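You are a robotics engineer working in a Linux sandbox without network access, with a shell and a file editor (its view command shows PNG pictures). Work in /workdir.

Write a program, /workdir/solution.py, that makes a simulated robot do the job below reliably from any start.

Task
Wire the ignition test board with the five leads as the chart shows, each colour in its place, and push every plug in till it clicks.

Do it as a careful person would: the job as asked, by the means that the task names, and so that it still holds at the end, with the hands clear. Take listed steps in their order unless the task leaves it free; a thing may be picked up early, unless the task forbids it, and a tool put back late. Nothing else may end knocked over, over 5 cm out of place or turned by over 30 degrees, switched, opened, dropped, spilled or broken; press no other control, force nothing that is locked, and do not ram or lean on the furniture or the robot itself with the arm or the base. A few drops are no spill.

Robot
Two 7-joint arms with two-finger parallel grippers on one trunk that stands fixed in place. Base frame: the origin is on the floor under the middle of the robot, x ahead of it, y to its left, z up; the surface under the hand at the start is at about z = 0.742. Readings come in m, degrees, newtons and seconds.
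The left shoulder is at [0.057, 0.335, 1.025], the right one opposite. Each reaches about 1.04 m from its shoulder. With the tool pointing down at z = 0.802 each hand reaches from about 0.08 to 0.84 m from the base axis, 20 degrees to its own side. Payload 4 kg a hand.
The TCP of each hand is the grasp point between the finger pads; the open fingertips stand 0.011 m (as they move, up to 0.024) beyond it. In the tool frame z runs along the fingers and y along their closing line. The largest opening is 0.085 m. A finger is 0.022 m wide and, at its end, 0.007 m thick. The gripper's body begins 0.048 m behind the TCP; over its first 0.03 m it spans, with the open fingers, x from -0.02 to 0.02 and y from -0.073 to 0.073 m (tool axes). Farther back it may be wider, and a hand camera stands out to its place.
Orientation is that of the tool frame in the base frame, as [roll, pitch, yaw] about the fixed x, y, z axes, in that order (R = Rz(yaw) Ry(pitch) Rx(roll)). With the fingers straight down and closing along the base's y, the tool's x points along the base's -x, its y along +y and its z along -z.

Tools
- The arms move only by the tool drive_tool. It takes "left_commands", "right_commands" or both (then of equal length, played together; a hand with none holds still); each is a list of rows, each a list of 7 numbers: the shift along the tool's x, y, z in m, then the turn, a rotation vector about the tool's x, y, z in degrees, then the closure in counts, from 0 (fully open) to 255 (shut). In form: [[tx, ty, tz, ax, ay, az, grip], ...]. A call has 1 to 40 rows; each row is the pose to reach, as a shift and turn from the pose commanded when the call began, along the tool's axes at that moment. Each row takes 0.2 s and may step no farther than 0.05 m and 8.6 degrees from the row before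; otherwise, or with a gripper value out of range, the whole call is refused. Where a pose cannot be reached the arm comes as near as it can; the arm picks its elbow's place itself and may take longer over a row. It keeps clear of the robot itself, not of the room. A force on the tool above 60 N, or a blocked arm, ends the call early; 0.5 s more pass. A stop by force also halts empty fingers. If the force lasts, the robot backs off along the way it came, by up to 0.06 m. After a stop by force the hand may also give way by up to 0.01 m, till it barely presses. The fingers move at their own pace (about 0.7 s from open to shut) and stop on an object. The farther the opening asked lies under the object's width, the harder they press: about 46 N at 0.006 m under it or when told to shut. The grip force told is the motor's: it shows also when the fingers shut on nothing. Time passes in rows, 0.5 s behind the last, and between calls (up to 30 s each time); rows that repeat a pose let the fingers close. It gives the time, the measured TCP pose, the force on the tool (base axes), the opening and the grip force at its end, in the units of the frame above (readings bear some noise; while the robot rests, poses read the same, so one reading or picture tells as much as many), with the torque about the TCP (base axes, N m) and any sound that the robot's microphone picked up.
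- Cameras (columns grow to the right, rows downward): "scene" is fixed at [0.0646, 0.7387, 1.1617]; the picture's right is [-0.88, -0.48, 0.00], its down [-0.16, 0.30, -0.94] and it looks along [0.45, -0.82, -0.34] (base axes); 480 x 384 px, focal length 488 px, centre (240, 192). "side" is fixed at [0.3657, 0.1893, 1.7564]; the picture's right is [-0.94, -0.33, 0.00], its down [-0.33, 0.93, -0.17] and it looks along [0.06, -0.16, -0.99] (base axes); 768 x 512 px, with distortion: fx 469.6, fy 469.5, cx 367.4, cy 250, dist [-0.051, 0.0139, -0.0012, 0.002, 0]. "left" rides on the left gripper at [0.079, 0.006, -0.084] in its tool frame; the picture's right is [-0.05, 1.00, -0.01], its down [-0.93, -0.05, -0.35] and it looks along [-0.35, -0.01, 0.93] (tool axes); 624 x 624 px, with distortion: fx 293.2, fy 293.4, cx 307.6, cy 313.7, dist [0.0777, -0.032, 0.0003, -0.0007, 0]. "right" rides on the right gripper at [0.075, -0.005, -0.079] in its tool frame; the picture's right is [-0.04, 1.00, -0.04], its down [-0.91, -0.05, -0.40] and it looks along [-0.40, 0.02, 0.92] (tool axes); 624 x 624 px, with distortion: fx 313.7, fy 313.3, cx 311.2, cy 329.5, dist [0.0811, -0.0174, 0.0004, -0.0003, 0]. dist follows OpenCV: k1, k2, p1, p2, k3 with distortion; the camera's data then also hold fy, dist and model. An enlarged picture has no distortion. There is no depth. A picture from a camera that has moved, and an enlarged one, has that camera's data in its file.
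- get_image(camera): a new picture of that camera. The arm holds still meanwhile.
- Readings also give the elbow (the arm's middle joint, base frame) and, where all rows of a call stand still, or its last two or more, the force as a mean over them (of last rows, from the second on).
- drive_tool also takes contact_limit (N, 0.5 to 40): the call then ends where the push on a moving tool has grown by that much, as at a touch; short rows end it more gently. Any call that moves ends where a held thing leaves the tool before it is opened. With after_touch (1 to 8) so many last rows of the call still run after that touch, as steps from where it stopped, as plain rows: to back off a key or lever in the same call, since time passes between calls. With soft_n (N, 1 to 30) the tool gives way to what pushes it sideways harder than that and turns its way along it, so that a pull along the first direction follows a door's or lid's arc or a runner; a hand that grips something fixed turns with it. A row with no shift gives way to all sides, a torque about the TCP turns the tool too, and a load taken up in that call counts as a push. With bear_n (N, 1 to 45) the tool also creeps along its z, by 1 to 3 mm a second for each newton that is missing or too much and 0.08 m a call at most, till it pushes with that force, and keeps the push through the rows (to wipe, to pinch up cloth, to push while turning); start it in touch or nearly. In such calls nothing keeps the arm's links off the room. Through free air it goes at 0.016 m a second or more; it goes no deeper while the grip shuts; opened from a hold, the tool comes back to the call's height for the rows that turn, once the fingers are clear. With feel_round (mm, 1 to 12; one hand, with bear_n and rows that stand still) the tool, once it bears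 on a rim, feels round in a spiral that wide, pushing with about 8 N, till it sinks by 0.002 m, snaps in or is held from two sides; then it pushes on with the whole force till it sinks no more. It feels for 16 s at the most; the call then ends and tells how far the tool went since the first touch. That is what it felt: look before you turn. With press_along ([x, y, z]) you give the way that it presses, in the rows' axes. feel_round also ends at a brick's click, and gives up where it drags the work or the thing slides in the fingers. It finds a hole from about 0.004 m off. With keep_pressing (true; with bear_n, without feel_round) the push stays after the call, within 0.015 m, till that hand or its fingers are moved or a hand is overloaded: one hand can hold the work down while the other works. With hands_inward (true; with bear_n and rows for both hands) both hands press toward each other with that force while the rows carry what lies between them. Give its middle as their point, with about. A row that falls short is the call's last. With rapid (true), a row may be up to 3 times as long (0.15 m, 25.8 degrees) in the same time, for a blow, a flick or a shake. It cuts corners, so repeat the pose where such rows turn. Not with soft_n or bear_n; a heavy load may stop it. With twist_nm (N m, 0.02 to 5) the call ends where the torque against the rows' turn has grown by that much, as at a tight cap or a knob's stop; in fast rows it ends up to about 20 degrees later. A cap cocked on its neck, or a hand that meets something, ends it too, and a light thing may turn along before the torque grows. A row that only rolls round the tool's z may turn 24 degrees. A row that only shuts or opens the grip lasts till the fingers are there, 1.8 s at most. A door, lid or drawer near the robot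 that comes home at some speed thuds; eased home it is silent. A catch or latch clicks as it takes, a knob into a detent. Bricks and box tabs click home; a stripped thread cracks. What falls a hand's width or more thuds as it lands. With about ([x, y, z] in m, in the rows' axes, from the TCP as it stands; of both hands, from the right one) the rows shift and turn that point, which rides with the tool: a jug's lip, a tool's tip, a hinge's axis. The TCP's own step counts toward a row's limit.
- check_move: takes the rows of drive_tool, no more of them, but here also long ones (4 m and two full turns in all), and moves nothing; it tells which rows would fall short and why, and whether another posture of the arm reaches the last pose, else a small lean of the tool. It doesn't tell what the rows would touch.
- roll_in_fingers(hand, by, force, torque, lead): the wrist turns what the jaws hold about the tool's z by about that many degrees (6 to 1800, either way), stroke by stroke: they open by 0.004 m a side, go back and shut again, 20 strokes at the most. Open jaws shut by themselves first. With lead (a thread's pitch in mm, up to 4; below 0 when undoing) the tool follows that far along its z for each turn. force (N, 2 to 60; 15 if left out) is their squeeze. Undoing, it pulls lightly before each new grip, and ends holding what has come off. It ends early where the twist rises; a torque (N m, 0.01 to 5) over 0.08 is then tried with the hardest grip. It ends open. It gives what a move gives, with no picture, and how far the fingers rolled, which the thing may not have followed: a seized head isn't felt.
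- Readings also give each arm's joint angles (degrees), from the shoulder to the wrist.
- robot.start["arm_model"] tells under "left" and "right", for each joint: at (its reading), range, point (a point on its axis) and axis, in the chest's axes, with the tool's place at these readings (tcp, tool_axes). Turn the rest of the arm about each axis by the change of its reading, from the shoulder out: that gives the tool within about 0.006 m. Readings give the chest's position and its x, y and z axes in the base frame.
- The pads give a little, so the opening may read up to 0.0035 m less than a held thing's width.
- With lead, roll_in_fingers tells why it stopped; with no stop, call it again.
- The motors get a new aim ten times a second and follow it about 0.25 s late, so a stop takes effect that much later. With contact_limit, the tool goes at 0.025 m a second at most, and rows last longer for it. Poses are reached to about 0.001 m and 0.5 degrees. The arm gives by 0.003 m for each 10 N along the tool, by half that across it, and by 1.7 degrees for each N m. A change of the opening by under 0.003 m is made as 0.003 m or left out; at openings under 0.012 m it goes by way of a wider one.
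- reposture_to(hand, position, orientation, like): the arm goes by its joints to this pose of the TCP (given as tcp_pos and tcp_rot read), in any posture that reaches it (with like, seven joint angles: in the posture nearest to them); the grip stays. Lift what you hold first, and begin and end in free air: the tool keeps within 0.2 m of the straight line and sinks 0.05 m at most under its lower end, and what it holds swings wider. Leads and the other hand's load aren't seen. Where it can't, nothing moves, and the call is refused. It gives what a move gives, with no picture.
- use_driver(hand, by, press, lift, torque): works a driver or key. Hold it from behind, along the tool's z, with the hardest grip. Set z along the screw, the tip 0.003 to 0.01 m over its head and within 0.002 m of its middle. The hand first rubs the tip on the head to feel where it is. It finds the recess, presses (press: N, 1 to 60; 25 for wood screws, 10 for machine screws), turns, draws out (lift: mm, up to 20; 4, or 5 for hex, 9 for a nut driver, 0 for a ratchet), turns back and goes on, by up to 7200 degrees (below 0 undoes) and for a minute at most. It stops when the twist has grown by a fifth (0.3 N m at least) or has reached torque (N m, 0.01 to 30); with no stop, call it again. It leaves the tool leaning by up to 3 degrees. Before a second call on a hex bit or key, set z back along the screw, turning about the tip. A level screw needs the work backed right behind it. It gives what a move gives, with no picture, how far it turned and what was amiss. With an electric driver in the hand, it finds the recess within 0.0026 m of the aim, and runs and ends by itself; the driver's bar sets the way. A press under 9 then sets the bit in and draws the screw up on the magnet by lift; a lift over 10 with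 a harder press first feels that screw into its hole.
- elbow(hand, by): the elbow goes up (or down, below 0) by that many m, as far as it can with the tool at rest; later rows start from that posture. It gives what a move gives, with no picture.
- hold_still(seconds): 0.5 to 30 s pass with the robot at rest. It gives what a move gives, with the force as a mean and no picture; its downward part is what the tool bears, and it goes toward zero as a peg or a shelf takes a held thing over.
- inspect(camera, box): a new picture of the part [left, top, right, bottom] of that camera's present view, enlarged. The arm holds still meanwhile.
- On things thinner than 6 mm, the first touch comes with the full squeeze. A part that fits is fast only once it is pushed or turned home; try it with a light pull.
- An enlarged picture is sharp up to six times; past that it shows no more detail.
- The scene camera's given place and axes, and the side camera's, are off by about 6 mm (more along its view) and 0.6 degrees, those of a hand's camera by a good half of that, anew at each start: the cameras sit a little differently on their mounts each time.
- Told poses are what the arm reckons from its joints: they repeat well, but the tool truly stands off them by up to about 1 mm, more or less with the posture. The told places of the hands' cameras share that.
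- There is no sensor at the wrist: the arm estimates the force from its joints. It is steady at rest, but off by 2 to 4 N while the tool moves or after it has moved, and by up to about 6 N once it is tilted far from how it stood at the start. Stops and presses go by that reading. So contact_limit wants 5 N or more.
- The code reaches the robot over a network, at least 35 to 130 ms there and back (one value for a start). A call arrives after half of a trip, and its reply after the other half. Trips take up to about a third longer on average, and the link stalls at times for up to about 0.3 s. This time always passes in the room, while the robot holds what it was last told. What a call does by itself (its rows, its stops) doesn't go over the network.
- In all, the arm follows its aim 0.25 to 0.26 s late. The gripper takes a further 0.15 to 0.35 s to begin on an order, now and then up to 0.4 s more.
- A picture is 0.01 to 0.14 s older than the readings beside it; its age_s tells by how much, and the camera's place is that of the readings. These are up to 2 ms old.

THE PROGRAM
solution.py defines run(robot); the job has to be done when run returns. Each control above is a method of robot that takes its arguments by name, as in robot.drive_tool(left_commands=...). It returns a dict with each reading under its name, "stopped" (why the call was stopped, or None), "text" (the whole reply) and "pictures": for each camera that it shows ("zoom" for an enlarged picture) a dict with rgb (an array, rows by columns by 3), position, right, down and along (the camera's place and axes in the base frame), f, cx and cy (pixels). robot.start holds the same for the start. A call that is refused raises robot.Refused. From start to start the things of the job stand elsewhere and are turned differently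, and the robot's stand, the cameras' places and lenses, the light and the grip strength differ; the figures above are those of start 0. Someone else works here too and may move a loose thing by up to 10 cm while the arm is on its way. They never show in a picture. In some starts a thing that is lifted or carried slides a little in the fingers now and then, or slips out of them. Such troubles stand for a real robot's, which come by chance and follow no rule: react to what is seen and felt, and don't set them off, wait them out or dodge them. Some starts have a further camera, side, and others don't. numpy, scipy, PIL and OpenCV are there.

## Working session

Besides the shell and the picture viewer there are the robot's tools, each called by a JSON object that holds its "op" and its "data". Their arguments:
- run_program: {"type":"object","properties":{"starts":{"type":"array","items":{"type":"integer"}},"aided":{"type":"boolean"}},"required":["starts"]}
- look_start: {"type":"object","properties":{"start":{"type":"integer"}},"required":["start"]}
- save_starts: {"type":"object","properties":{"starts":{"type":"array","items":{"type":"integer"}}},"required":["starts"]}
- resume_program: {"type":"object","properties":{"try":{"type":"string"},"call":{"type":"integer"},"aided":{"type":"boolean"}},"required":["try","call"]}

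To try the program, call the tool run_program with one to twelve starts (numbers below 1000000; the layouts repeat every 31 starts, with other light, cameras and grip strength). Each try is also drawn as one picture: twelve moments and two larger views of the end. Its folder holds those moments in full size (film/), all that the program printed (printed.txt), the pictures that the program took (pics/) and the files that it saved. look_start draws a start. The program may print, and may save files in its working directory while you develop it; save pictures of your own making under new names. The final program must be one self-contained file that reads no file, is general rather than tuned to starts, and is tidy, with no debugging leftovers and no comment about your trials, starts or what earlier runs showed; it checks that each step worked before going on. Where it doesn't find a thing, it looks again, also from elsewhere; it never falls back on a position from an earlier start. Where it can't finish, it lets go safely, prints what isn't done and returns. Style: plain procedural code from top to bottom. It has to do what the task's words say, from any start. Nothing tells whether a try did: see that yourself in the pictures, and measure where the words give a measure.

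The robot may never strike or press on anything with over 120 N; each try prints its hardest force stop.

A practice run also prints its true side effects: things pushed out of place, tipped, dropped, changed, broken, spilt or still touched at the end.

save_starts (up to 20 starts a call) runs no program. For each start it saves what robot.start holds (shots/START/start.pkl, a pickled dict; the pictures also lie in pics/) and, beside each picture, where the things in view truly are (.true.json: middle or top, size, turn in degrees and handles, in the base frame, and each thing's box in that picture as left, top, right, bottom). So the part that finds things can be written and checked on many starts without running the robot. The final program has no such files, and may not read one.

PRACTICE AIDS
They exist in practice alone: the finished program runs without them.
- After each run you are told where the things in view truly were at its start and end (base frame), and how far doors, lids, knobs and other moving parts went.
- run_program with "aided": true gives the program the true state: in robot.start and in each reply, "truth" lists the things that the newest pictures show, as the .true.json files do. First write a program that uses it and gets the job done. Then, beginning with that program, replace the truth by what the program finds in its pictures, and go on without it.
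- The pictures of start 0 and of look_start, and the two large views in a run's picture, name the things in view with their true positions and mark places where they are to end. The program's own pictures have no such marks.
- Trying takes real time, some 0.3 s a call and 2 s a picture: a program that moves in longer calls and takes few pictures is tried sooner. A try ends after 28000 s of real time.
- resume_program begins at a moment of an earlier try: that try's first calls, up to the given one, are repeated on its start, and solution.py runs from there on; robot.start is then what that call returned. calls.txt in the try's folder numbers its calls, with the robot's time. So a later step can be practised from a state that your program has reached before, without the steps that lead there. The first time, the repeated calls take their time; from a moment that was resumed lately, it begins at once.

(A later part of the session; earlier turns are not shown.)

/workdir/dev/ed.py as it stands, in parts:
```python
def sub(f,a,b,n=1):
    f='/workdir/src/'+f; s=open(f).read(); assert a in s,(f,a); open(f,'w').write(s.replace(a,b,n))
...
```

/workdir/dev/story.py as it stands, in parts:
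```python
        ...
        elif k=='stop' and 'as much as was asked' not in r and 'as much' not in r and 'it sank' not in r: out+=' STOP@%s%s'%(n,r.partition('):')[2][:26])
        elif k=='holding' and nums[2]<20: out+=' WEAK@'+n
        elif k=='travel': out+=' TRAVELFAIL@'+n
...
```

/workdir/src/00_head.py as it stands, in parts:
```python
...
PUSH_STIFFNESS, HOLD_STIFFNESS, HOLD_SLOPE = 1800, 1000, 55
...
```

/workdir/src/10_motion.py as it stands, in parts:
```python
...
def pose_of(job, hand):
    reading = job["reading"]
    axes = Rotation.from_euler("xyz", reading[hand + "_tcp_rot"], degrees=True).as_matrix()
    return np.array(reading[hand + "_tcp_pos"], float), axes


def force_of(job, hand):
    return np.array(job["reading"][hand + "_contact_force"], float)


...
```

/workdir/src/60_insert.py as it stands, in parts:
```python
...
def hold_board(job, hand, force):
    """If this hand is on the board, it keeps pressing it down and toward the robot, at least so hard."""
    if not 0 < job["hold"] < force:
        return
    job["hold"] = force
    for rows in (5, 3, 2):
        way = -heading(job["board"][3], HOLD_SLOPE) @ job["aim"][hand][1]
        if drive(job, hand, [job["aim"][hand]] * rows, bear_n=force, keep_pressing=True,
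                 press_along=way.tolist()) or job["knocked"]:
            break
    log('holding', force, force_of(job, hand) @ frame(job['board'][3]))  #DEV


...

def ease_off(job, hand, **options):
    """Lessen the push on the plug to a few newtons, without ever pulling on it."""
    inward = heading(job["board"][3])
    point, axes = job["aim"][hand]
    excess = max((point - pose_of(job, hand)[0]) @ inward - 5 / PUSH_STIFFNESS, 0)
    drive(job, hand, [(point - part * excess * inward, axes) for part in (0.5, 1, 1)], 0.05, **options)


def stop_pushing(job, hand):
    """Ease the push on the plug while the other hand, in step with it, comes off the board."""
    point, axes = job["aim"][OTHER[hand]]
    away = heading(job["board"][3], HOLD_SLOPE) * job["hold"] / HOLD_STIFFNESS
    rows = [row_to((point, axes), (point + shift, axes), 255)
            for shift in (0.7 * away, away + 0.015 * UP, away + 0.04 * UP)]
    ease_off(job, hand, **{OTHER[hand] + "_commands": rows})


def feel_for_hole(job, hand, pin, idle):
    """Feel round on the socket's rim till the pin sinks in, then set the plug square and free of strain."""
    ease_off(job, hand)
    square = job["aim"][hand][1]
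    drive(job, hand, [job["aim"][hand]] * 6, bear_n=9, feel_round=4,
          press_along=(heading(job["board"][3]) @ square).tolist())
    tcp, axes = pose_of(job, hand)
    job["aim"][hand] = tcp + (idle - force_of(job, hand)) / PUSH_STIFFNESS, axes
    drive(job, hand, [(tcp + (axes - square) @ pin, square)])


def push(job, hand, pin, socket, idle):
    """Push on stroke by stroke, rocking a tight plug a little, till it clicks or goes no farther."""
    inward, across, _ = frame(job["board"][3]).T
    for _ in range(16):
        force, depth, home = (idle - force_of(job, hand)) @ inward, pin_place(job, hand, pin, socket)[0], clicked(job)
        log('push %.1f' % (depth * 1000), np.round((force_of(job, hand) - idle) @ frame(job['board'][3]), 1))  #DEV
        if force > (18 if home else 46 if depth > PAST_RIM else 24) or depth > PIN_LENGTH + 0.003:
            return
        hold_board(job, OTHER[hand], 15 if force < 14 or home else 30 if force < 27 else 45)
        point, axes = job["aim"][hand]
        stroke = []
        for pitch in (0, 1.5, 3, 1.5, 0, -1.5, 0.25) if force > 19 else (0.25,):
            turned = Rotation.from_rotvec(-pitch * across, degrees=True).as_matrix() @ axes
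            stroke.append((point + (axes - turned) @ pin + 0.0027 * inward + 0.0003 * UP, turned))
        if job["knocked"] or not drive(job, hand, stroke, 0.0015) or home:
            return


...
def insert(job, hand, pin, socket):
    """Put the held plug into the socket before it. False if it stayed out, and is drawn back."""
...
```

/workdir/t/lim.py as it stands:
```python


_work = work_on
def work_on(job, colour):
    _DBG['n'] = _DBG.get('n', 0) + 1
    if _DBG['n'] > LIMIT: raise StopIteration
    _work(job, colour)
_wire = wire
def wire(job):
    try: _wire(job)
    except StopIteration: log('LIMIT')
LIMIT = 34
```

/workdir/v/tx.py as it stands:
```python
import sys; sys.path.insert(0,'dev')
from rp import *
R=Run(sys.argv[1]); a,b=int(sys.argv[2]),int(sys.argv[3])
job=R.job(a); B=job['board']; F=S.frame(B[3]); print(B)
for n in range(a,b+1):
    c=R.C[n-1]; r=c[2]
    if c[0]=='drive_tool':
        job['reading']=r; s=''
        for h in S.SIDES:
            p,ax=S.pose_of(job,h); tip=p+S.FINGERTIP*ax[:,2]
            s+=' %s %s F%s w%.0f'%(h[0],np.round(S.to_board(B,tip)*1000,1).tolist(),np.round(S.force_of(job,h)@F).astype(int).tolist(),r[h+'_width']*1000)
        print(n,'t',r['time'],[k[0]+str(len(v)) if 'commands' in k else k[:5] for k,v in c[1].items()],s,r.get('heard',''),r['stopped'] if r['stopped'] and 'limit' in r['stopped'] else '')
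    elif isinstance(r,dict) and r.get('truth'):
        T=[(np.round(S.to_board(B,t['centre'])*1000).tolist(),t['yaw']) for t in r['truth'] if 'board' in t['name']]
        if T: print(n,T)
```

```bash
cd /workdir && python3 - <<'E'
import sys; sys.path.insert(0,'dev')
from ed import *
sub('60_insert.py','def ease_off(job, hand, **options):','def ease_off(job, hand, idle, **options):')
sub('60_insert.py','''    excess = max((point - pose_of(job, hand)[0]) @ inward - 5 / PUSH_STIFFNESS, 0)
''','''    strains = [point - pose_of(job, hand)[0], (idle - force_of(job, hand)) / PUSH_STIFFNESS]
    excess = max((strains @ inward).min() - 4 / PUSH_STIFFNESS, 0)
''')
sub('60_insert.py','def stop_pushing(job, hand):','def stop_pushing(job, hand, idle):')
sub('60_insert.py','ease_off(job, hand, **{','ease_off(job, hand, idle, **{')
sub('60_insert.py','    ease_off(job, hand)\n','    ease_off(job, hand, idle)\n')
sub('60_insert.py','    stop_pushing(job, hand)\n','    stop_pushing(job, hand, idle)\n')
s=open('dev/story.py').read().replace("nums[2]<20","nums[3]<0.35*nums[0]"); open('dev/story.py','w').write(s)
E
python3 v/snap.py runs/037* runs/038* 2>&1 | cut -c1-150 | head -24; sed 's/LIMIT = 34/LIMIT = 3/' t/lim.py > t/lim3.py; ./test.sh t/lim3.py
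```

```text
037_start15 0l:22 2l:7 5l:8 9r:20 7r:20 6r:8 3l:16 1l:12 8r:8 10r:8
037_start32 0l:10 2l:30 3l:17 1l:30 8r:18 10r:19 5l:24 9r:13 7r:30 6r:13
037_start33 2l:20 0l:27 3r:10 1l:22 7r:21 6r:18 5r:16 9r:19 10r:20 8r:21
037_start35 0l:21 2l:14 5l:13 9r:8 3l:5 1l:12 7r:15 6r:11 8r:6 10r:6
037_start36 3l:13 1l:29 7r:19 6r:24 5l:16 9r:30 0l:33 2l:12 8r:14 10r:16
037_start38 2l:21 0l:18 5l:10 9r:20 8r:15 10r:9 6r:16 7r:20 1l:21 3l:15
037_start41 0l:23 2l:12 3l:32 1l:18 8r:10 7r:17 6r:24 10r:16 8r:10 5l:16 9r:31
037_start42 2l:19 0l:21 3l:19 1l:21 8r:21 10r:13 7r:21 6r:19 5r:21 9r:17
037_start43 2l:30 0l:30 3l:27 1l:30 7r:33 6r:27 10r:31 8r:29 5l:26 9r:30
037_start45 5l:13 9r:24 2l:27 0l:17 1l:17 3l:28 7r:6 6l:27 10r:10 8r:14
038_start32 0l:12 2l:26 3l:24 1l:18 8r:17 10r:23 7r:12 6l:26 5l:25 9r:11
038_start38 2l:22 0l:18 8r:20 10r:13 3l:20 1l:17 7r:24 6r:24 5l:8 9r:18
038_start41 0l:21 2l:12 3l:31 1l:18 8r:12 10r:16 7r:19 6r:17 5r:16 9r:28
038_start62 2l:13 0l:22 8r:9 10r:11 3l:14 1l:14 7r:13 6r:23 5l:27 9r:15
038_start63 0l:9 2l:23 3l:8 1l:16 8r:7 10r:7 5l:13 9r:4 7r:15 6r:9
038_start65 8r:24 10r:28 5r:23 9r:26 0l:28 2l:25 3r:21 1l:28 7r:32 6r:25
038_start67 3l:5 1l:13 7r:5 6r:14 5l:7 9r:5 8r:5 10r:5 0l:15 2l:5
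038_start70 8r:17 10r:20 5l:22 9r:23 2l:20 0l:19 3l:20 1l:18 7r:20 6r:22
038_start74 2l:16 0l:17 3l:16 1l:14 7r:19 6r:15 8r:11 10r:16 5l:19 9r:15
038_start75 0l:20 2l:16 3l:12 1l:16 5l:5 9r:12 8r:10 10r:12 7r:10 6r:16
```

```bash
cd /workdir && grep -n "LIMIT = " solution.py && grep -c "stop_pushing" solution.py && python3 -m py_compile solution.py && ls runs | tail -3
```

```text
1951:LIMIT = 3
2
038_start70
038_start74
038_start75
```

{"op": "run_program", "data": {"starts": [43,65], "aided": true}}

```text
start 43: the program ran to its end; ended at 387 s after 240 calls; force stops 0; side effects: none; picture: runs/039_start43/film.png
truly, at the start (base frame, m): red lead middle [0.42, 0.045, 0.742]; red plug middle [0.548, 0.051, 0.745], turned -81.0 degrees; red plug middle [0.496, -0.039, 0.745], turned -116.0 degrees; orange lead middle [0.398, -0.131, 0.743]; orange plug middle [0.5, -0.186, 0.745], turned -130.0 degrees; orange plug middle [0.465, -0.224, 0.745], turned -129.0 degrees; green lead middle [0.45, 0.304, 0.742]; green plug middle [0.581, 0.294, 0.745], turned -101.0 degrees; green plug middle [0.522, 0.233, 0.745], turned -94.0 degrees; blue lead middle [0.387, -0.106, 0.743]; blue plug middle [0.491, -0.062, 0.745], turned -83.0 degrees; blue plug middle [0.505, -0.114, 0.745], turned -84.0 degrees; yellow lead middle [0.446, 0.165, 0.742]; yellow plug middle [0.533, 0.144, 0.745], turned -143.0 degrees; yellow plug middle [0.556, 0.109, 0.745], turned -91.0 degrees; long head nut middle [0.558, 0.458, 0.763], turned -116.0 degrees
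truly, at the end (base frame, m): red lead middle [0.418, 0.04, 0.742]; red plug middle [0.547, 0.051, 0.745], turned -82.0 degrees; red plug middle [0.497, -0.041, 0.745], turned -116.0 degrees; orange lead middle [0.398, -0.131, 0.743]; orange plug middle [0.5, -0.186, 0.745], turned -130.0 degrees; orange plug middle [0.465, -0.224, 0.745], turned -129.0 degrees; green lead middle [0.45, 0.304, 0.742]; green plug middle [0.581, 0.294, 0.745], turned -101.0 degrees; green plug middle [0.522, 0.233, 0.745], turned -94.0 degrees; blue lead middle [0.387, -0.106, 0.743]; blue plug middle [0.491, -0.062, 0.745], turned -83.0 degrees; blue plug middle [0.505, -0.114, 0.745], turned -84.0 degrees; yellow lead middle [0.486, 0.161, 0.752]; yellow plug middle [0.603, 0.207, 0.767], turned -98.0 degrees; yellow plug middle [0.584, 0.078, 0.768], turned -98.0 degrees; head washer middle [0.506, 0.483, 0.758], turned -116.0 degrees
Not done: the red lead is not home in socket 9 from the left.
Not done: the red lead is not home in socket 11 from the left.
Not done: the orange lead is not home in socket 7 from the left.
Not done: the orange lead is not home in socket 8 from the left.
Not done: the green lead is not home in socket 10 from the left.
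Not done: the green lead is not home in socket 6 from the left.
Not done: the blue lead is not home in socket 2 from the left.
Not done: the blue lead is not home in socket 4 from the left.
2 of 10 plugs are home.

start 65: the program ran to its end; ended at 497 s after 259 calls; force stops 0; side effects: none; picture: runs/039_start65/film.png
truly, at the start (base frame, m): red lead middle [0.364, -0.181, 0.751]; red plug middle [0.456, -0.115, 0.754], turned -47.0 degrees; red plug middle [0.473, -0.184, 0.754], turned -103.0 degrees; orange lead middle [0.377, -0.367, 0.75]; orange plug middle [0.453, -0.363, 0.754], turned -125.0 degrees; orange plug middle [0.509, -0.408, 0.754], turned -108.0 degrees; green lead middle [0.429, 0.042, 0.752]; green plug middle [0.532, 0.101, 0.754], turned -59.0 degrees; green plug middle [0.542, 0.049, 0.754], turned -76.0 degrees; blue lead middle [0.374, -0.307, 0.752]; blue plug middle [0.459, -0.223, 0.754], turned -69.0 degrees; blue plug middle [0.498, -0.343, 0.754], turned -104.0 degrees; yellow lead middle [0.432, -0.011, 0.75]; yellow plug middle [0.546, -0.008, 0.754], turned -86.0 degrees; yellow plug middle [0.532, -0.078, 0.754], turned -117.0 degrees; ignition test board middle [0.667, -0.17, 0.826], turned -94.0 degrees
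truly, at the end (base frame, m): red lead middle [0.48, -0.355, 0.763]; red plug middle [0.578, -0.412, 0.777], turned -95.0 degrees; red plug middle [0.585, -0.32, 0.777], turned -94.0 degrees; orange lead middle [0.379, -0.37, 0.75]; orange plug middle [0.463, -0.365, 0.754], turned -119.0 degrees; orange plug middle [0.508, -0.408, 0.754], turned -108.0 degrees; green lead middle [0.467, -0.175, 0.757]; green plug middle [0.442, -0.291, 0.755], turned -167.0 degrees; green plug middle [0.595, -0.189, 0.777], turned -94.0 degrees; blue lead middle [0.369, -0.303, 0.753]; blue plug middle [0.462, -0.222, 0.754], turned -68.0 degrees; blue plug middle [0.489, -0.334, 0.755], turned -95.0 degrees; yellow lead middle [0.432, -0.011, 0.75]; yellow plug middle [0.546, -0.008, 0.754], turned -85.0 degrees; yellow plug middle [0.532, -0.078, 0.754], turned -117.0 degrees; head washer middle [0.45, 0.388, 0.767], turned -141.0 degrees
Not done: the orange lead is not home in socket 7 from the left.
Not done: the orange lead is not home in socket 8 from the left.
Not done: the yellow lead is not home in socket 1 from the left.
Not done: the yellow lead is not home in socket 3 from the left.
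Not done: the green lead is not home in socket 10 from the left.
Not done: the blue lead is not home in socket 2 from the left.
Not done: the blue lead is not home in socket 4 from the left.
3 of 10 plugs are home.
```

```bash
cd /workdir && grep -h "eased\|holding\|blocked (" runs/039*/log.txt | cut -c1-90; for s in 43 65; do n=$(grep eased runs/039_start$s/log.txt | sed -n 2p | sed 's/\[\([0-9]*\)\].*/\1/'); python3 v/tx.py 039_start$s $((n-13)) $((n+3)) | sed "s/, /,/g; s/'//g" | cut -c1-150; done
```

```text
[103] holding 15 [ 5.03   -1.3188 14.2   ]
[108] holding 30 [ 9.6525 -1.8866 28.4   ]
[114] holding 45 [ 7.8821  1.4006 15.    ]
[122] eased 0.0126 [-2.925   0.7033 -1.4   ]
[204] holding 15 [ 5.2885 -0.268  13.8   ]
[208] holding 30 [11.6905 -1.9955 26.9   ]
[213] stop stopped in row 5 (right hand): the arm was blocked (hand on something outside);
[214] holding 45 [ 5.8948 -0.9908 15.5   ]
[222] eased 0.0139 [-2.2517 -1.2246 -0.2   ]
[97] holding 15 [ 9.7756 -1.9718  9.1   ]
[101] holding 30 [18.3942 -3.2284 20.5   ]
[106] eased 0.0139 [-5.4051  1.1976 -2.5   ]
[156] holding 15 [ 9.5483 -0.2815  8.1   ]
[161] stop stopped in row 5 (left hand): the arm was blocked (hand on something outside); 
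[162] holding 30 [10.0882  1.8652  8.7   ]
[170] eased 0.0136 [-1.3924  2.5022 -0.9   ]
[232] holding 15 [ 6.3259  3.8862 10.7   ]
[237] holding 30 [15.9043  3.2038 23.9   ]
[242] eased 0.0144 [-3.6069 -1.3748 -0.1   ]
[ 0.579  -0.0353  0.7398 -7.9842  0.938 ]
209 t 339.8 [l2]  l [-19.0,244.1,25.0] F[-20,0,7] w11 r [37.8,165.6,67.0] F[12,-2,27] w0  
210 t 340.8 [l2]  l [-19.0,244.2,25.1] F[-23,-1,8] w11 r [37.8,165.6,67.0] F[12,-2,27] w0  
211 t 343.0 [l8]  l [-18.2,243.8,24.9] F[-27,1,7] w11 r [37.8,165.6,67.0] F[12,-2,27] w0  
212 t 345.2 [l8]  l [-17.9,243.9,24.9] F[-30,1,8] w11 r [37.8,165.6,67.0] F[12,-2,26] w0  
213 t 347.3 [r5,bear_,keep_,press]  l [-17.8,243.9,25.0] F[-4,1,3] w11 r [38.1,165.7,67.3] F[-3,-1,2] w0  
214 t 348.5 [r3,bear_,keep_,press]  l [-17.8,243.9,25.0] F[-4,1,3] w11 r [38.2,165.7,67.2] F[6,-1,16] w0  
215 t 350.7 [l8]  l [-17.8,243.9,24.9] F[-9,0,2] w11 r [38.1,165.7,67.7] F[12,-2,30] w0  
216 t 351.7 [l2]  l [-17.8,243.9,25.0] F[-13,1,3] w11 r [38.1,165.7,67.7] F[13,-2,29] w0  
217 t 352.7 [l2]  l [-17.8,243.9,25.0] F[-18,0,5] w11 r [38.1,165.7,67.7] F[13,-2,29] w0  
218 t 353.7 [l2]  l [-17.8,243.9,25.0] F[-21,1,5] w11 r [38.1,165.7,67.7] F[13,-2,29] w0  
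219 t 355.9 [l8]  l [-17.2,244.0,24.7] F[-29,2,11] w11 r [38.2,165.7,67.7] F[13,-2,29] w0  
220 t 358.1 [l8]  l [-15.8,244.2,24.9] F[-28,-1,11] w11 r [38.2,165.7,67.7] F[13,-2,29] w0  
221 t 360.3 [l8]  l [-13.8,244.1,24.8] F[-29,-1,11] w11 r [38.2,165.7,67.7] F[13,-1,28] w0 snap 
222 t 361.5 [l3,r3]  l [-13.7,244.0,24.5] F[-4,-2,1] w11 r [45.5,165.8,117.2] F[-1,1,-2] w0  
223 t 363.4 [l2]  l [-13.8,244.0,24.5] F[1,-2,1] w23 r [45.6,166.1,116.8] F[-1,1,-1] w0  
224 t 364.9 [l4]  l [-21.5,243.4,84.7] F[-1,-1,1] w23 r [45.5,166.1,116.7] F[-1,0,-1] w0  
225 t 366.1 [r3]  l [-21.8,243.7,84.1] F[0,0,1] w23 r [46.1,165.5,197.3] F[-2,2,-2] w0  
[ 0.6062 -0.1902  0.7487 -4.3202  0.9738]
157 t 289.8 [r2]  l [31.6,-141.4,72.1] F[10,1,10] w0 r [-24.1,-223.9,24.8] F[-7,1,0] w12  
158 t 290.9 [r2]  l [31.6,-141.3,72.1] F[10,1,11] w0 r [-23.4,-224.1,24.5] F[-9,1,1] w12  
159 t 291.9 [r2]  l [31.6,-141.3,72.1] F[10,2,11] w0 r [-21.0,-223.9,24.4] F[-9,0,2] w12  
160 t 292.9 [r2]  l [31.6,-141.3,72.1] F[10,1,10] w0 r [-20.8,-223.9,24.6] F[-13,0,3] w12  
161 t 295.0 [l5,bear_,keep_,press]  l [31.3,-141.6,72.6] F[3,1,-3] w0 r [-20.8,-223.9,24.5] F[0,0,1] w12  
162 t 296.2 [l3,bear_,keep_,press]  l [31.0,-141.1,72.6] F[10,2,9] w0 r [-20.8,-223.9,24.6] F[0,0,0] w12  
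163 t 297.4 [r2]  l [30.9,-140.8,72.7] F[17,0,16] w0 r [-20.8,-223.9,24.7] F[-6,-1,3] w12  
164 t 298.4 [r2]  l [30.9,-140.8,72.8] F[17,0,16] w0 r [-20.8,-223.9,24.6] F[-11,1,3] w12  
165 t 299.4 [r2]  l [30.8,-140.9,72.7] F[17,0,16] w0 r [-20.0,-223.9,24.6] F[-13,1,4] w12  
166 t 300.4 [r2]  l [30.8,-140.9,72.7] F[18,0,16] w0 r [-20.0,-224.0,24.7] F[-17,1,6] w12  
167 t 301.4 [r2]  l [30.8,-140.9,72.7] F[18,0,16] w0 r [-18.5,-224.1,24.4] F[-21,2,6] w12  
168 t 303.6 [r8]  l [30.8,-140.9,72.7] F[18,0,16] w0 r [-16.1,-223.9,24.4] F[-21,1,5] w12  
169 t 305.9 [r8]  l [30.9,-140.9,72.7] F[18,0,16] w0 r [-14.1,-223.7,24.4] F[-24,0,6] w12 snap 
170 t 307.1 [r3,l3]  l [29.8,-141.4,109.0] F[3,0,-1] w0 r [-14.2,-223.7,24.1] F[0,3,-3] w12  
171 t 308.9 [r2]  l [29.7,-141.5,109.8] F[2,0,-2] w0 r [-13.3,-224.3,25.4] F[0,1,-1] w22  
172 t 310.3 [r4]  l [29.7,-141.5,109.8] F[2,0,-2] w0 r [-26.2,-223.3,84.1] F[0,-1,-2] w22  
173 t 311.5 [l3]  l [29.9,-141.2,192.4] F[4,2,-2] w0 r [-26.2,-223.3,84.2] F[0,-1,-2] w22  
```

```bash
cd /workdir && python3 - <<'E'
import sys; sys.path.insert(0,'dev')
from ed import *
sub('60_insert.py','for rows in (5, 3, 2):','for rows in (3, 3, 2):')
sub('60_insert.py','15 if force < 14 or home else 30 if force < 27 else 45','15 if force < 16 or home else 30 if force < 36 else 45')
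sub('60_insert.py','    for _ in range(16):','    for _ in range(24):')
E
./test.sh t/lim.py; cp -r src dev/src_v7
```

```text
(no output)
```

{"op": "run_program", "data": {"starts": [32,63,36,7,10,11,5,14], "aided": true}}

```text
start 32: the program ran to its end; ended at 1539 s after 865 calls; force stops 1, the hardest at 108 N; side effects: none; picture: runs/040_start32/film.png
truly, at the start (base frame, m): red lead middle [0.484, 0.102, 0.749]; red plug middle [0.596, 0.079, 0.753], turned -125.0 degrees; red plug middle [0.57, 0.006, 0.753], turned -125.0 degrees; orange lead middle [0.434, -0.141, 0.75]; orange plug middle [0.542, -0.142, 0.753], turned -108.0 degrees; orange plug middle [0.553, -0.183, 0.753], turned -101.0 degrees; green lead middle [0.415, 0.334, 0.749]; green plug middle [0.54, 0.286, 0.753], turned -107.0 degrees; green plug middle [0.47, 0.247, 0.753], turned -118.0 degrees; blue lead middle [0.455, -0.081, 0.75]; blue plug middle [0.573, -0.036, 0.753], turned -79.0 degrees; blue plug middle [0.565, -0.081, 0.753], turned -75.0 degrees; yellow lead middle [0.393, 0.181, 0.749]; yellow plug middle [0.455, 0.222, 0.753], turned -114.0 degrees; yellow plug middle [0.53, 0.198, 0.753], turned -96.0 degrees; ignition test board middle [0.69, 0.088, 0.832], turned -82.0 degrees
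truly, at the end (base frame, m): red lead middle [0.659, -0.186, 0.766]; red plug middle [0.773, -0.204, 0.779], turned -69.0 degrees; red plug middle [0.737, -0.11, 0.779], turned -69.0 degrees; orange lead middle [0.615, -0.092, 0.768]; orange plug middle [0.722, -0.069, 0.779], turned -69.0 degrees; orange plug middle [0.7, -0.015, 0.778], turned 15.0 degrees; green lead middle [0.627, -0.11, 0.769]; green plug middle [0.685, 0.025, 0.779], turned -69.0 degrees; green plug middle [0.758, -0.165, 0.779], turned -69.0 degrees; blue lead middle [0.529, 0.119, 0.761]; blue plug middle [0.612, 0.215, 0.779], turned -69.0 degrees; blue plug middle [0.654, 0.105, 0.779], turned -69.0 degrees; yellow lead middle [0.524, 0.189, 0.769]; yellow plug middle [0.639, 0.145, 0.779], turned -69.0 degrees; yellow plug middle [0.585, 0.285, 0.779], turned -69.0 degrees; head washer middle [0.408, 0.504, 0.765], turned -53.0 degrees
10 of 10 plugs are home.

start 63: the program ran to its end; ended at 1995 s after 1088 calls; force stops 1, the hardest at 130 N; side effects: none; picture: runs/040_start63/film.png
truly, at the start (base frame, m): red lead middle [0.484, 0.102, 0.749]; red plug middle [0.595, 0.079, 0.753], turned -126.0 degrees; red plug middle [0.57, 0.006, 0.753], turned -124.0 degrees; orange lead middle [0.434, -0.14, 0.75]; orange plug middle [0.543, -0.139, 0.753], turned -106.0 degrees; orange plug middle [0.553, -0.183, 0.753], turned -101.0 degrees; green lead middle [0.412, 0.333, 0.749]; green plug middle [0.542, 0.286, 0.753], turned -108.0 degrees; green plug middle [0.464, 0.256, 0.753], turned -108.0 degrees; blue lead middle [0.455, -0.08, 0.75]; blue plug middle [0.573, -0.036, 0.753], turned -79.0 degrees; blue plug middle [0.566, -0.083, 0.753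], turned -78.0 degrees; yellow lead middle [0.388, 0.184, 0.749]; yellow plug middle [0.438, 0.205, 0.753], turned -135.0 degrees; yellow plug middle [0.53, 0.196, 0.753], turned -96.0 degrees; dowel sleeve middle [0.366, 0.472, 0.764], turned -53.0 degrees
truly, at the end (base frame, m): red lead middle [0.632, -0.18, 0.769]; red plug middle [0.754, -0.208, 0.779], turned -75.0 degrees; red plug middle [0.727, -0.11, 0.779], turned 105.0 degrees; orange lead middle [0.596, -0.056, 0.762]; orange plug middle [0.7, -0.012, 0.779], turned -75.0 degrees; orange plug middle [0.716, -0.068, 0.779], turned -75.0 degrees; green lead middle [0.683, -0.109, 0.773]; green plug middle [0.742, -0.166, 0.778], turned 20.0 degrees; green plug middle [0.689, 0.03, 0.779], turned -74.0 degrees; blue lead middle [0.547, 0.144, 0.774]; blue plug middle [0.665, 0.112, 0.779], turned -75.0 degrees; blue plug middle [0.634, 0.225, 0.779], turned -4.0 degrees; yellow lead middle [0.537, 0.189, 0.772]; yellow plug middle [0.654, 0.153, 0.779], turned 115.0 degrees; yellow plug middle [0.615, 0.298, 0.779], turned -75.0 degrees; head washer middle [0.408, 0.504, 0.765], turned -53.0 degrees
10 of 10 plugs are home.

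start 36: the program ran to its end; ended at 1187 s after 682 calls; force stops 0; side effects: none; picture: runs/040_start36/film.png
truly, at the start (base frame, m): red lead middle [0.447, 0.157, 0.75]; red plug middle [0.522, 0.224, 0.754], turned -80.0 degrees; red plug middle [0.571, 0.194, 0.754], turned -51.0 degrees; orange lead middle [0.471, -0.129, 0.75]; orange plug middle [0.542, -0.017, 0.754], turned -49.0 degrees; orange plug middle [0.573, -0.096, 0.754], turned -31.0 degrees; green lead middle [0.323, 0.388, 0.75]; green plug middle [0.459, 0.417, 0.754], turned -107.0 degrees; green plug middle [0.388, 0.343, 0.754], turned -39.0 degrees; blue lead middle [0.474, 0.043, 0.75]; blue plug middle [0.596, 0.067, 0.754], turned -77.0 degrees; blue plug middle [0.57, 0.03, 0.754], turned -52.0 degrees; yellow lead middle [0.376, 0.288, 0.75]; yellow plug middle [0.47, 0.368, 0.754], turned -55.0 degrees; yellow plug middle [0.495, 0.272, 0.754], turned -104.0 degrees; ignition test board middle [0.679, 0.124, 0.832], turned -80.0 degrees
truly, at the end (base frame, m): red lead middle [0.531, -0.115, 0.762]; red plug middle [0.634, -0.055, 0.779], turned -80.0 degrees; red plug middle [0.651, -0.153, 0.779], turned -80.0 degrees; orange lead middle [0.518, -0.014, 0.76]; orange plug middle [0.626, -0.013, 0.779], turned -80.0 degrees; orange plug middle [0.617, 0.044, 0.779], turned -80.0 degrees; green lead middle [0.526, -0.021, 0.762]; green plug middle [0.644, -0.112, 0.779], turned 100.0 degrees; green plug middle [0.61, 0.085, 0.779], turned -80.0 degrees; blue lead middle [0.48, 0.213, 0.774]; blue plug middle [0.595, 0.168, 0.779], turned -80.0 degrees; blue plug middle [0.575, 0.282, 0.779], turned -54.0 degrees; yellow lead middle [0.467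, 0.263, 0.761]; yellow plug middle [0.562, 0.354, 0.779], turned -80.0 degrees; yellow plug middle [0.588, 0.209, 0.779], turned -80.0 degrees; dowel sleeve middle [0.429, 0.609, 0.765], turned -40.0 degrees
10 of 10 plugs are home.

start 7: the program ran to its end; ended at 1381 s after 769 calls; force stops 0; side effects: none; picture: runs/040_start7/film.png
truly, at the start (base frame, m): red lead middle [0.402, 0.039, 0.734]; red plug middle [0.512, 0.069, 0.737], turned -109.0 degrees; red plug middle [0.503, -0.037, 0.737], turned -133.0 degrees; orange lead middle [0.427, -0.271, 0.734]; orange plug middle [0.506, -0.182, 0.737], turned -66.0 degrees; orange plug middle [0.553, -0.265, 0.737], turned -71.0 degrees; green lead middle [0.384, 0.237, 0.734]; green plug middle [0.496, 0.208, 0.737], turned -127.0 degrees; green plug middle [0.456, 0.138, 0.737], turned -147.0 degrees; blue lead middle [0.373, -0.152, 0.734]; blue plug middle [0.458, -0.088, 0.737], turned -87.0 degrees; blue plug middle [0.487, -0.119, 0.737], turned -79.0 degrees; yellow lead middle [0.319, 0.078, 0.734]; yellow plug middle [0.438, 0.117, 0.737], turned -114.0 degrees; yellow plug middle [0.408, -0.027, 0.737], turned -119.0 degrees; dowel sleeve middle [0.418, 0.423, 0.749], turned -48.0 degrees
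truly, at the end (base frame, m): red lead middle [0.503, -0.165, 0.745]; red plug middle [0.61, -0.207, 0.761], turned -86.0 degrees; red plug middle [0.602, -0.115, 0.761], turned -85.0 degrees; orange lead middle [0.487, -0.069, 0.746]; orange plug middle [0.595, -0.022, 0.761], turned -85.0 degrees; orange plug middle [0.599, -0.076, 0.761], turned -85.0 degrees; green lead middle [0.498, -0.072, 0.75]; green plug middle [0.592, 0.017, 0.761], turned -85.0 degrees; green plug middle [0.607, -0.168, 0.761], turned -85.0 degrees; blue lead middle [0.473, 0.128, 0.746]; blue plug middle [0.577, 0.202, 0.761], turned -85.0 degrees; blue plug middle [0.586, 0.095, 0.761], turned -80.0 degrees; yellow lead middle [0.468, 0.189, 0.745]; yellow plug middle [0.572, 0.27, 0.761], turned -85.0 degrees; yellow plug middle [0.582, 0.133, 0.761], turned -85.0 degrees; dowel sleeve middle [0.418, 0.423, 0.749], turned -48.0 degrees
10 of 10 plugs are home.

start 10: the program ran to its end; ended at 1685 s after 924 calls; force stops 0; side effects: none; picture: runs/040_start10/film.png
truly, at the start (base frame, m): red lead middle [0.364, -0.095, 0.738]; red plug middle [0.472, -0.032, 0.739], turned -76.0 degrees; red plug middle [0.474, -0.087, 0.739], turned -69.0 degrees; orange lead middle [0.474, -0.344, 0.735]; orange plug middle [0.541, -0.258, 0.739], turned -51.0 degrees; orange plug middle [0.613, -0.344, 0.739], turned -87.0 degrees; green lead middle [0.361, 0.265, 0.735]; green plug middle [0.486, 0.323, 0.739], turned -68.0 degrees; green plug middle [0.442, 0.154, 0.739], turned -133.0 degrees; blue lead middle [0.421, -0.177, 0.737]; blue plug middle [0.527, -0.163, 0.739], turned -44.0 degrees; blue plug middle [0.522, -0.219, 0.739], turned -97.0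 degrees; yellow lead middle [0.392, 0.074, 0.735]; yellow plug middle [0.518, 0.144, 0.739], turned -69.0 degrees; yellow plug middle [0.486, 0.043, 0.739], turned -68.0 degrees; ignition test board middle [0.661, 0.008, 0.818], turned -82.0 degrees
truly, at the end (base frame, m): red lead middle [0.508, -0.232, 0.751]; red plug middle [0.622, -0.272, 0.765], turned 98.0 degrees; red plug middle [0.608, -0.172, 0.765], turned 98.0 degrees; orange lead middle [0.502, -0.136, 0.746]; orange plug middle [0.602, -0.129, 0.765], turned -82.0 degrees; orange plug middle [0.594, -0.071, 0.765], turned -82.0 degrees; green lead middle [0.5, -0.147, 0.751]; green plug middle [0.589, -0.029, 0.765], turned -82.0 degrees; green plug middle [0.616, -0.23, 0.765], turned -82.0 degrees; blue lead middle [0.461, 0.104, 0.758]; blue plug middle [0.577, 0.056, 0.765], turned -82.0 degrees; blue plug middle [0.561, 0.172, 0.765], turned 98.0 degrees; yellow lead middle [0.465, 0.161, 0.747]; yellow plug middle [0.571, 0.098, 0.765], turned -82.0 degrees; yellow plug middle [0.551, 0.246, 0.765], turned -82.0 degrees; plug cap middle [0.507, 0.457, 0.765], turned -118.0 degrees
10 of 10 plugs are home.

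start 11: the program ran to its end; ended at 1538 s after 819 calls; force stops 0; side effects: none; picture: runs/040_start11/film.png
truly, at the start (base frame, m): red lead middle [0.365, -0.026, 0.746]; red plug middle [0.49, -0.044, 0.749], turned -109.0 degrees; red plug middle [0.452, -0.084, 0.749], turned -102.0 degrees; orange lead middle [0.331, -0.197, 0.745]; orange plug middle [0.436, -0.253, 0.749], turned -122.0 degrees; orange plug middle [0.413, -0.271, 0.749], turned -128.0 degrees; green lead middle [0.351, 0.176, 0.746]; green plug middle [0.47, 0.196, 0.749], turned -92.0 degrees; green plug middle [0.458, 0.159, 0.749], turned -81.0 degrees; blue lead middle [0.386, -0.106, 0.746]; blue plug middle [0.497, -0.14, 0.749], turned -117.0 degrees; blue plug middle [0.473, -0.186, 0.749], turned -121.0 degrees; yellow lead middle [0.393, 0.115, 0.746]; yellow plug middle [0.504, 0.101, 0.749], turned -113.0 degrees; yellow plug middle [0.495, 0.049, 0.749], turned -113.0 degrees; ignition test board middle [0.627, -0.032, 0.821], turned -102.0 degrees
truly, at the end (base frame, m): red lead middle [0.407, -0.203, 0.758]; red plug middle [0.506, -0.264, 0.772], turned 78.0 degrees; red plug middle [0.526, -0.172, 0.772], turned 78.0 degrees; orange lead middle [0.429, -0.084, 0.757]; orange plug middle [0.545, -0.081, 0.772], turned -102.0 degrees; orange plug middle [0.534, -0.134, 0.773], turned -102.0 degrees; green lead middle [0.45, -0.133, 0.764]; green plug middle [0.553, -0.042, 0.772], turned 79.0 degrees; green plug middle [0.514, -0.225, 0.772], turned -90.0 degrees; blue lead middle [0.478, 0.111, 0.758]; blue plug middle [0.569, 0.035, 0.772], turned -102.0 degrees; blue plug middle [0.591, 0.141, 0.772], turned -102.0 degrees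; yellow lead middle [0.497, 0.172, 0.756]; yellow plug middle [0.577, 0.074, 0.772], turned -102.0 degrees; yellow plug middle [0.605, 0.209, 0.772], turned -102.0 degrees; dowel sleeve middle [0.518, 0.451, 0.761], turned -80.0 degrees
10 of 10 plugs are home.

start 5: the program ran to its end; ended at 1594 s after 873 calls; force stops 0; side effects: none; picture: runs/040_start5/film.png
truly, at the start (base frame, m): red lead middle [0.447, 0.155, 0.75]; red plug middle [0.523, 0.224, 0.754], turned -76.0 degrees; red plug middle [0.57, 0.193, 0.754], turned -51.0 degrees; orange lead middle [0.468, -0.126, 0.75]; orange plug middle [0.542, -0.018, 0.754], turned -50.0 degrees; orange plug middle [0.573, -0.095, 0.754], turned -36.0 degrees; green lead middle [0.322, 0.389, 0.75]; green plug middle [0.459, 0.417, 0.754], turned -107.0 degrees; green plug middle [0.387, 0.343, 0.754], turned -40.0 degrees; blue lead middle [0.474, 0.044, 0.75]; blue plug middle [0.596, 0.067, 0.754], turned -77.0 degrees; blue plug middle [0.571, 0.03, 0.754], turned -53.0 degrees; yellow lead middle [0.375, 0.288, 0.75]; yellow plug middle [0.47, 0.368, 0.754], turned -56.0 degrees; yellow plug middle [0.495, 0.272, 0.754], turned -104.0 degrees; dowel sleeve middle [0.429, 0.609, 0.765], turned -40.0 degrees
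truly, at the end (base frame, m): red lead middle [0.693, -0.101, 0.762]; red plug middle [0.789, -0.029, 0.779], turned -74.0 degrees; red plug middle [0.817, -0.125, 0.779], turned -74.0 degrees; orange lead middle [0.67, 0.001, 0.764]; orange plug middle [0.761, 0.067, 0.779], turned -74.0 degrees; orange plug middle [0.777, 0.011, 0.78], turned -74.0 degrees; green lead middle [0.696, -0.012, 0.76]; green plug middle [0.805, -0.085, 0.779], turned -74.0 degrees; green plug middle [0.75, 0.107, 0.779], turned -74.0 degrees; blue lead middle [0.6, 0.224, 0.762]; blue plug middle [0.694, 0.299, 0.779], turned -74.0 degrees; blue plug middle [0.726, 0.188, 0.779], turned -74.0 degrees; yellow lead middle [0.589, 0.267, 0.762]; yellow plug middle [0.674, 0.37, 0.779], turned -74.0 degrees; yellow plug middle [0.715, 0.228, 0.779], turned -74.0 degrees; dowel sleeve middle [0.429, 0.609, 0.765], turned -40.0 degrees
10 of 10 plugs are home.

start 14: the program ran to its end; ended at 1360 s after 736 calls; force stops 0; side effects: none; picture: runs/040_start14/film.png
truly, at the start (base frame, m): red lead middle [0.484, -0.021, 0.752]; red plug middle [0.595, -0.046, 0.756], turned -112.0 degrees; red plug middle [0.59, -0.069, 0.756], turned -110.0 degrees; orange lead middle [0.565, -0.287, 0.752]; orange plug middle [0.644, -0.217, 0.756], turned -91.0 degrees; orange plug middle [0.704, -0.316, 0.756], turned -89.0 degrees; green lead middle [0.376, 0.162, 0.751]; green plug middle [0.507, 0.139, 0.756], turned -113.0 degrees; green plug middle [0.453, 0.132, 0.756], turned -77.0 degrees; blue lead middle [0.427, -0.13, 0.752]; blue plug middle [0.555, -0.147, 0.756], turned -110.0 degrees; blue plug middle [0.507, -0.198, 0.756], turned -135.0 degrees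; yellow lead middle [0.559, 0.033, 0.752]; yellow plug middle [0.639, 0.121, 0.756], turned -22.0 degrees; yellow plug middle [0.655, 0.063, 0.756], turned -27.0 degrees; dowel sleeve middle [0.454, 0.478, 0.766], turned -77.0 degrees
truly, at the end (base frame, m): red lead middle [0.572, -0.185, 0.762]; red plug middle [0.68, -0.224, 0.78], turned 164.0 degrees; red plug middle [0.678, -0.127, 0.78], turned 91.0 degrees; orange lead middle [0.571, -0.077, 0.763]; orange plug middle [0.677, -0.086, 0.78], turned -89.0 degrees; orange plug middle [0.676, -0.03, 0.78], turned -88.0 degrees; green lead middle [0.573, -0.086, 0.762]; green plug middle [0.675, 0.01, 0.78], turned -89.0 degrees; green plug middle [0.679, -0.183, 0.78], turned -89.0 degrees; blue lead middle [0.564, 0.126, 0.766]; blue plug middle [0.669, 0.204, 0.78], turned -88.0 degrees; blue plug middle [0.673, 0.092, 0.78], turned -89.0 degrees; yellow lead middle [0.575, 0.203, 0.762]; yellow plug middle [0.672, 0.133, 0.78], turned -89.0 degrees; yellow plug middle [0.669, 0.275, 0.78], turned -88.0 degrees; dowel sleeve middle [0.454, 0.478, 0.766], turned -77.0 degrees
10 of 10 plugs are home.
```

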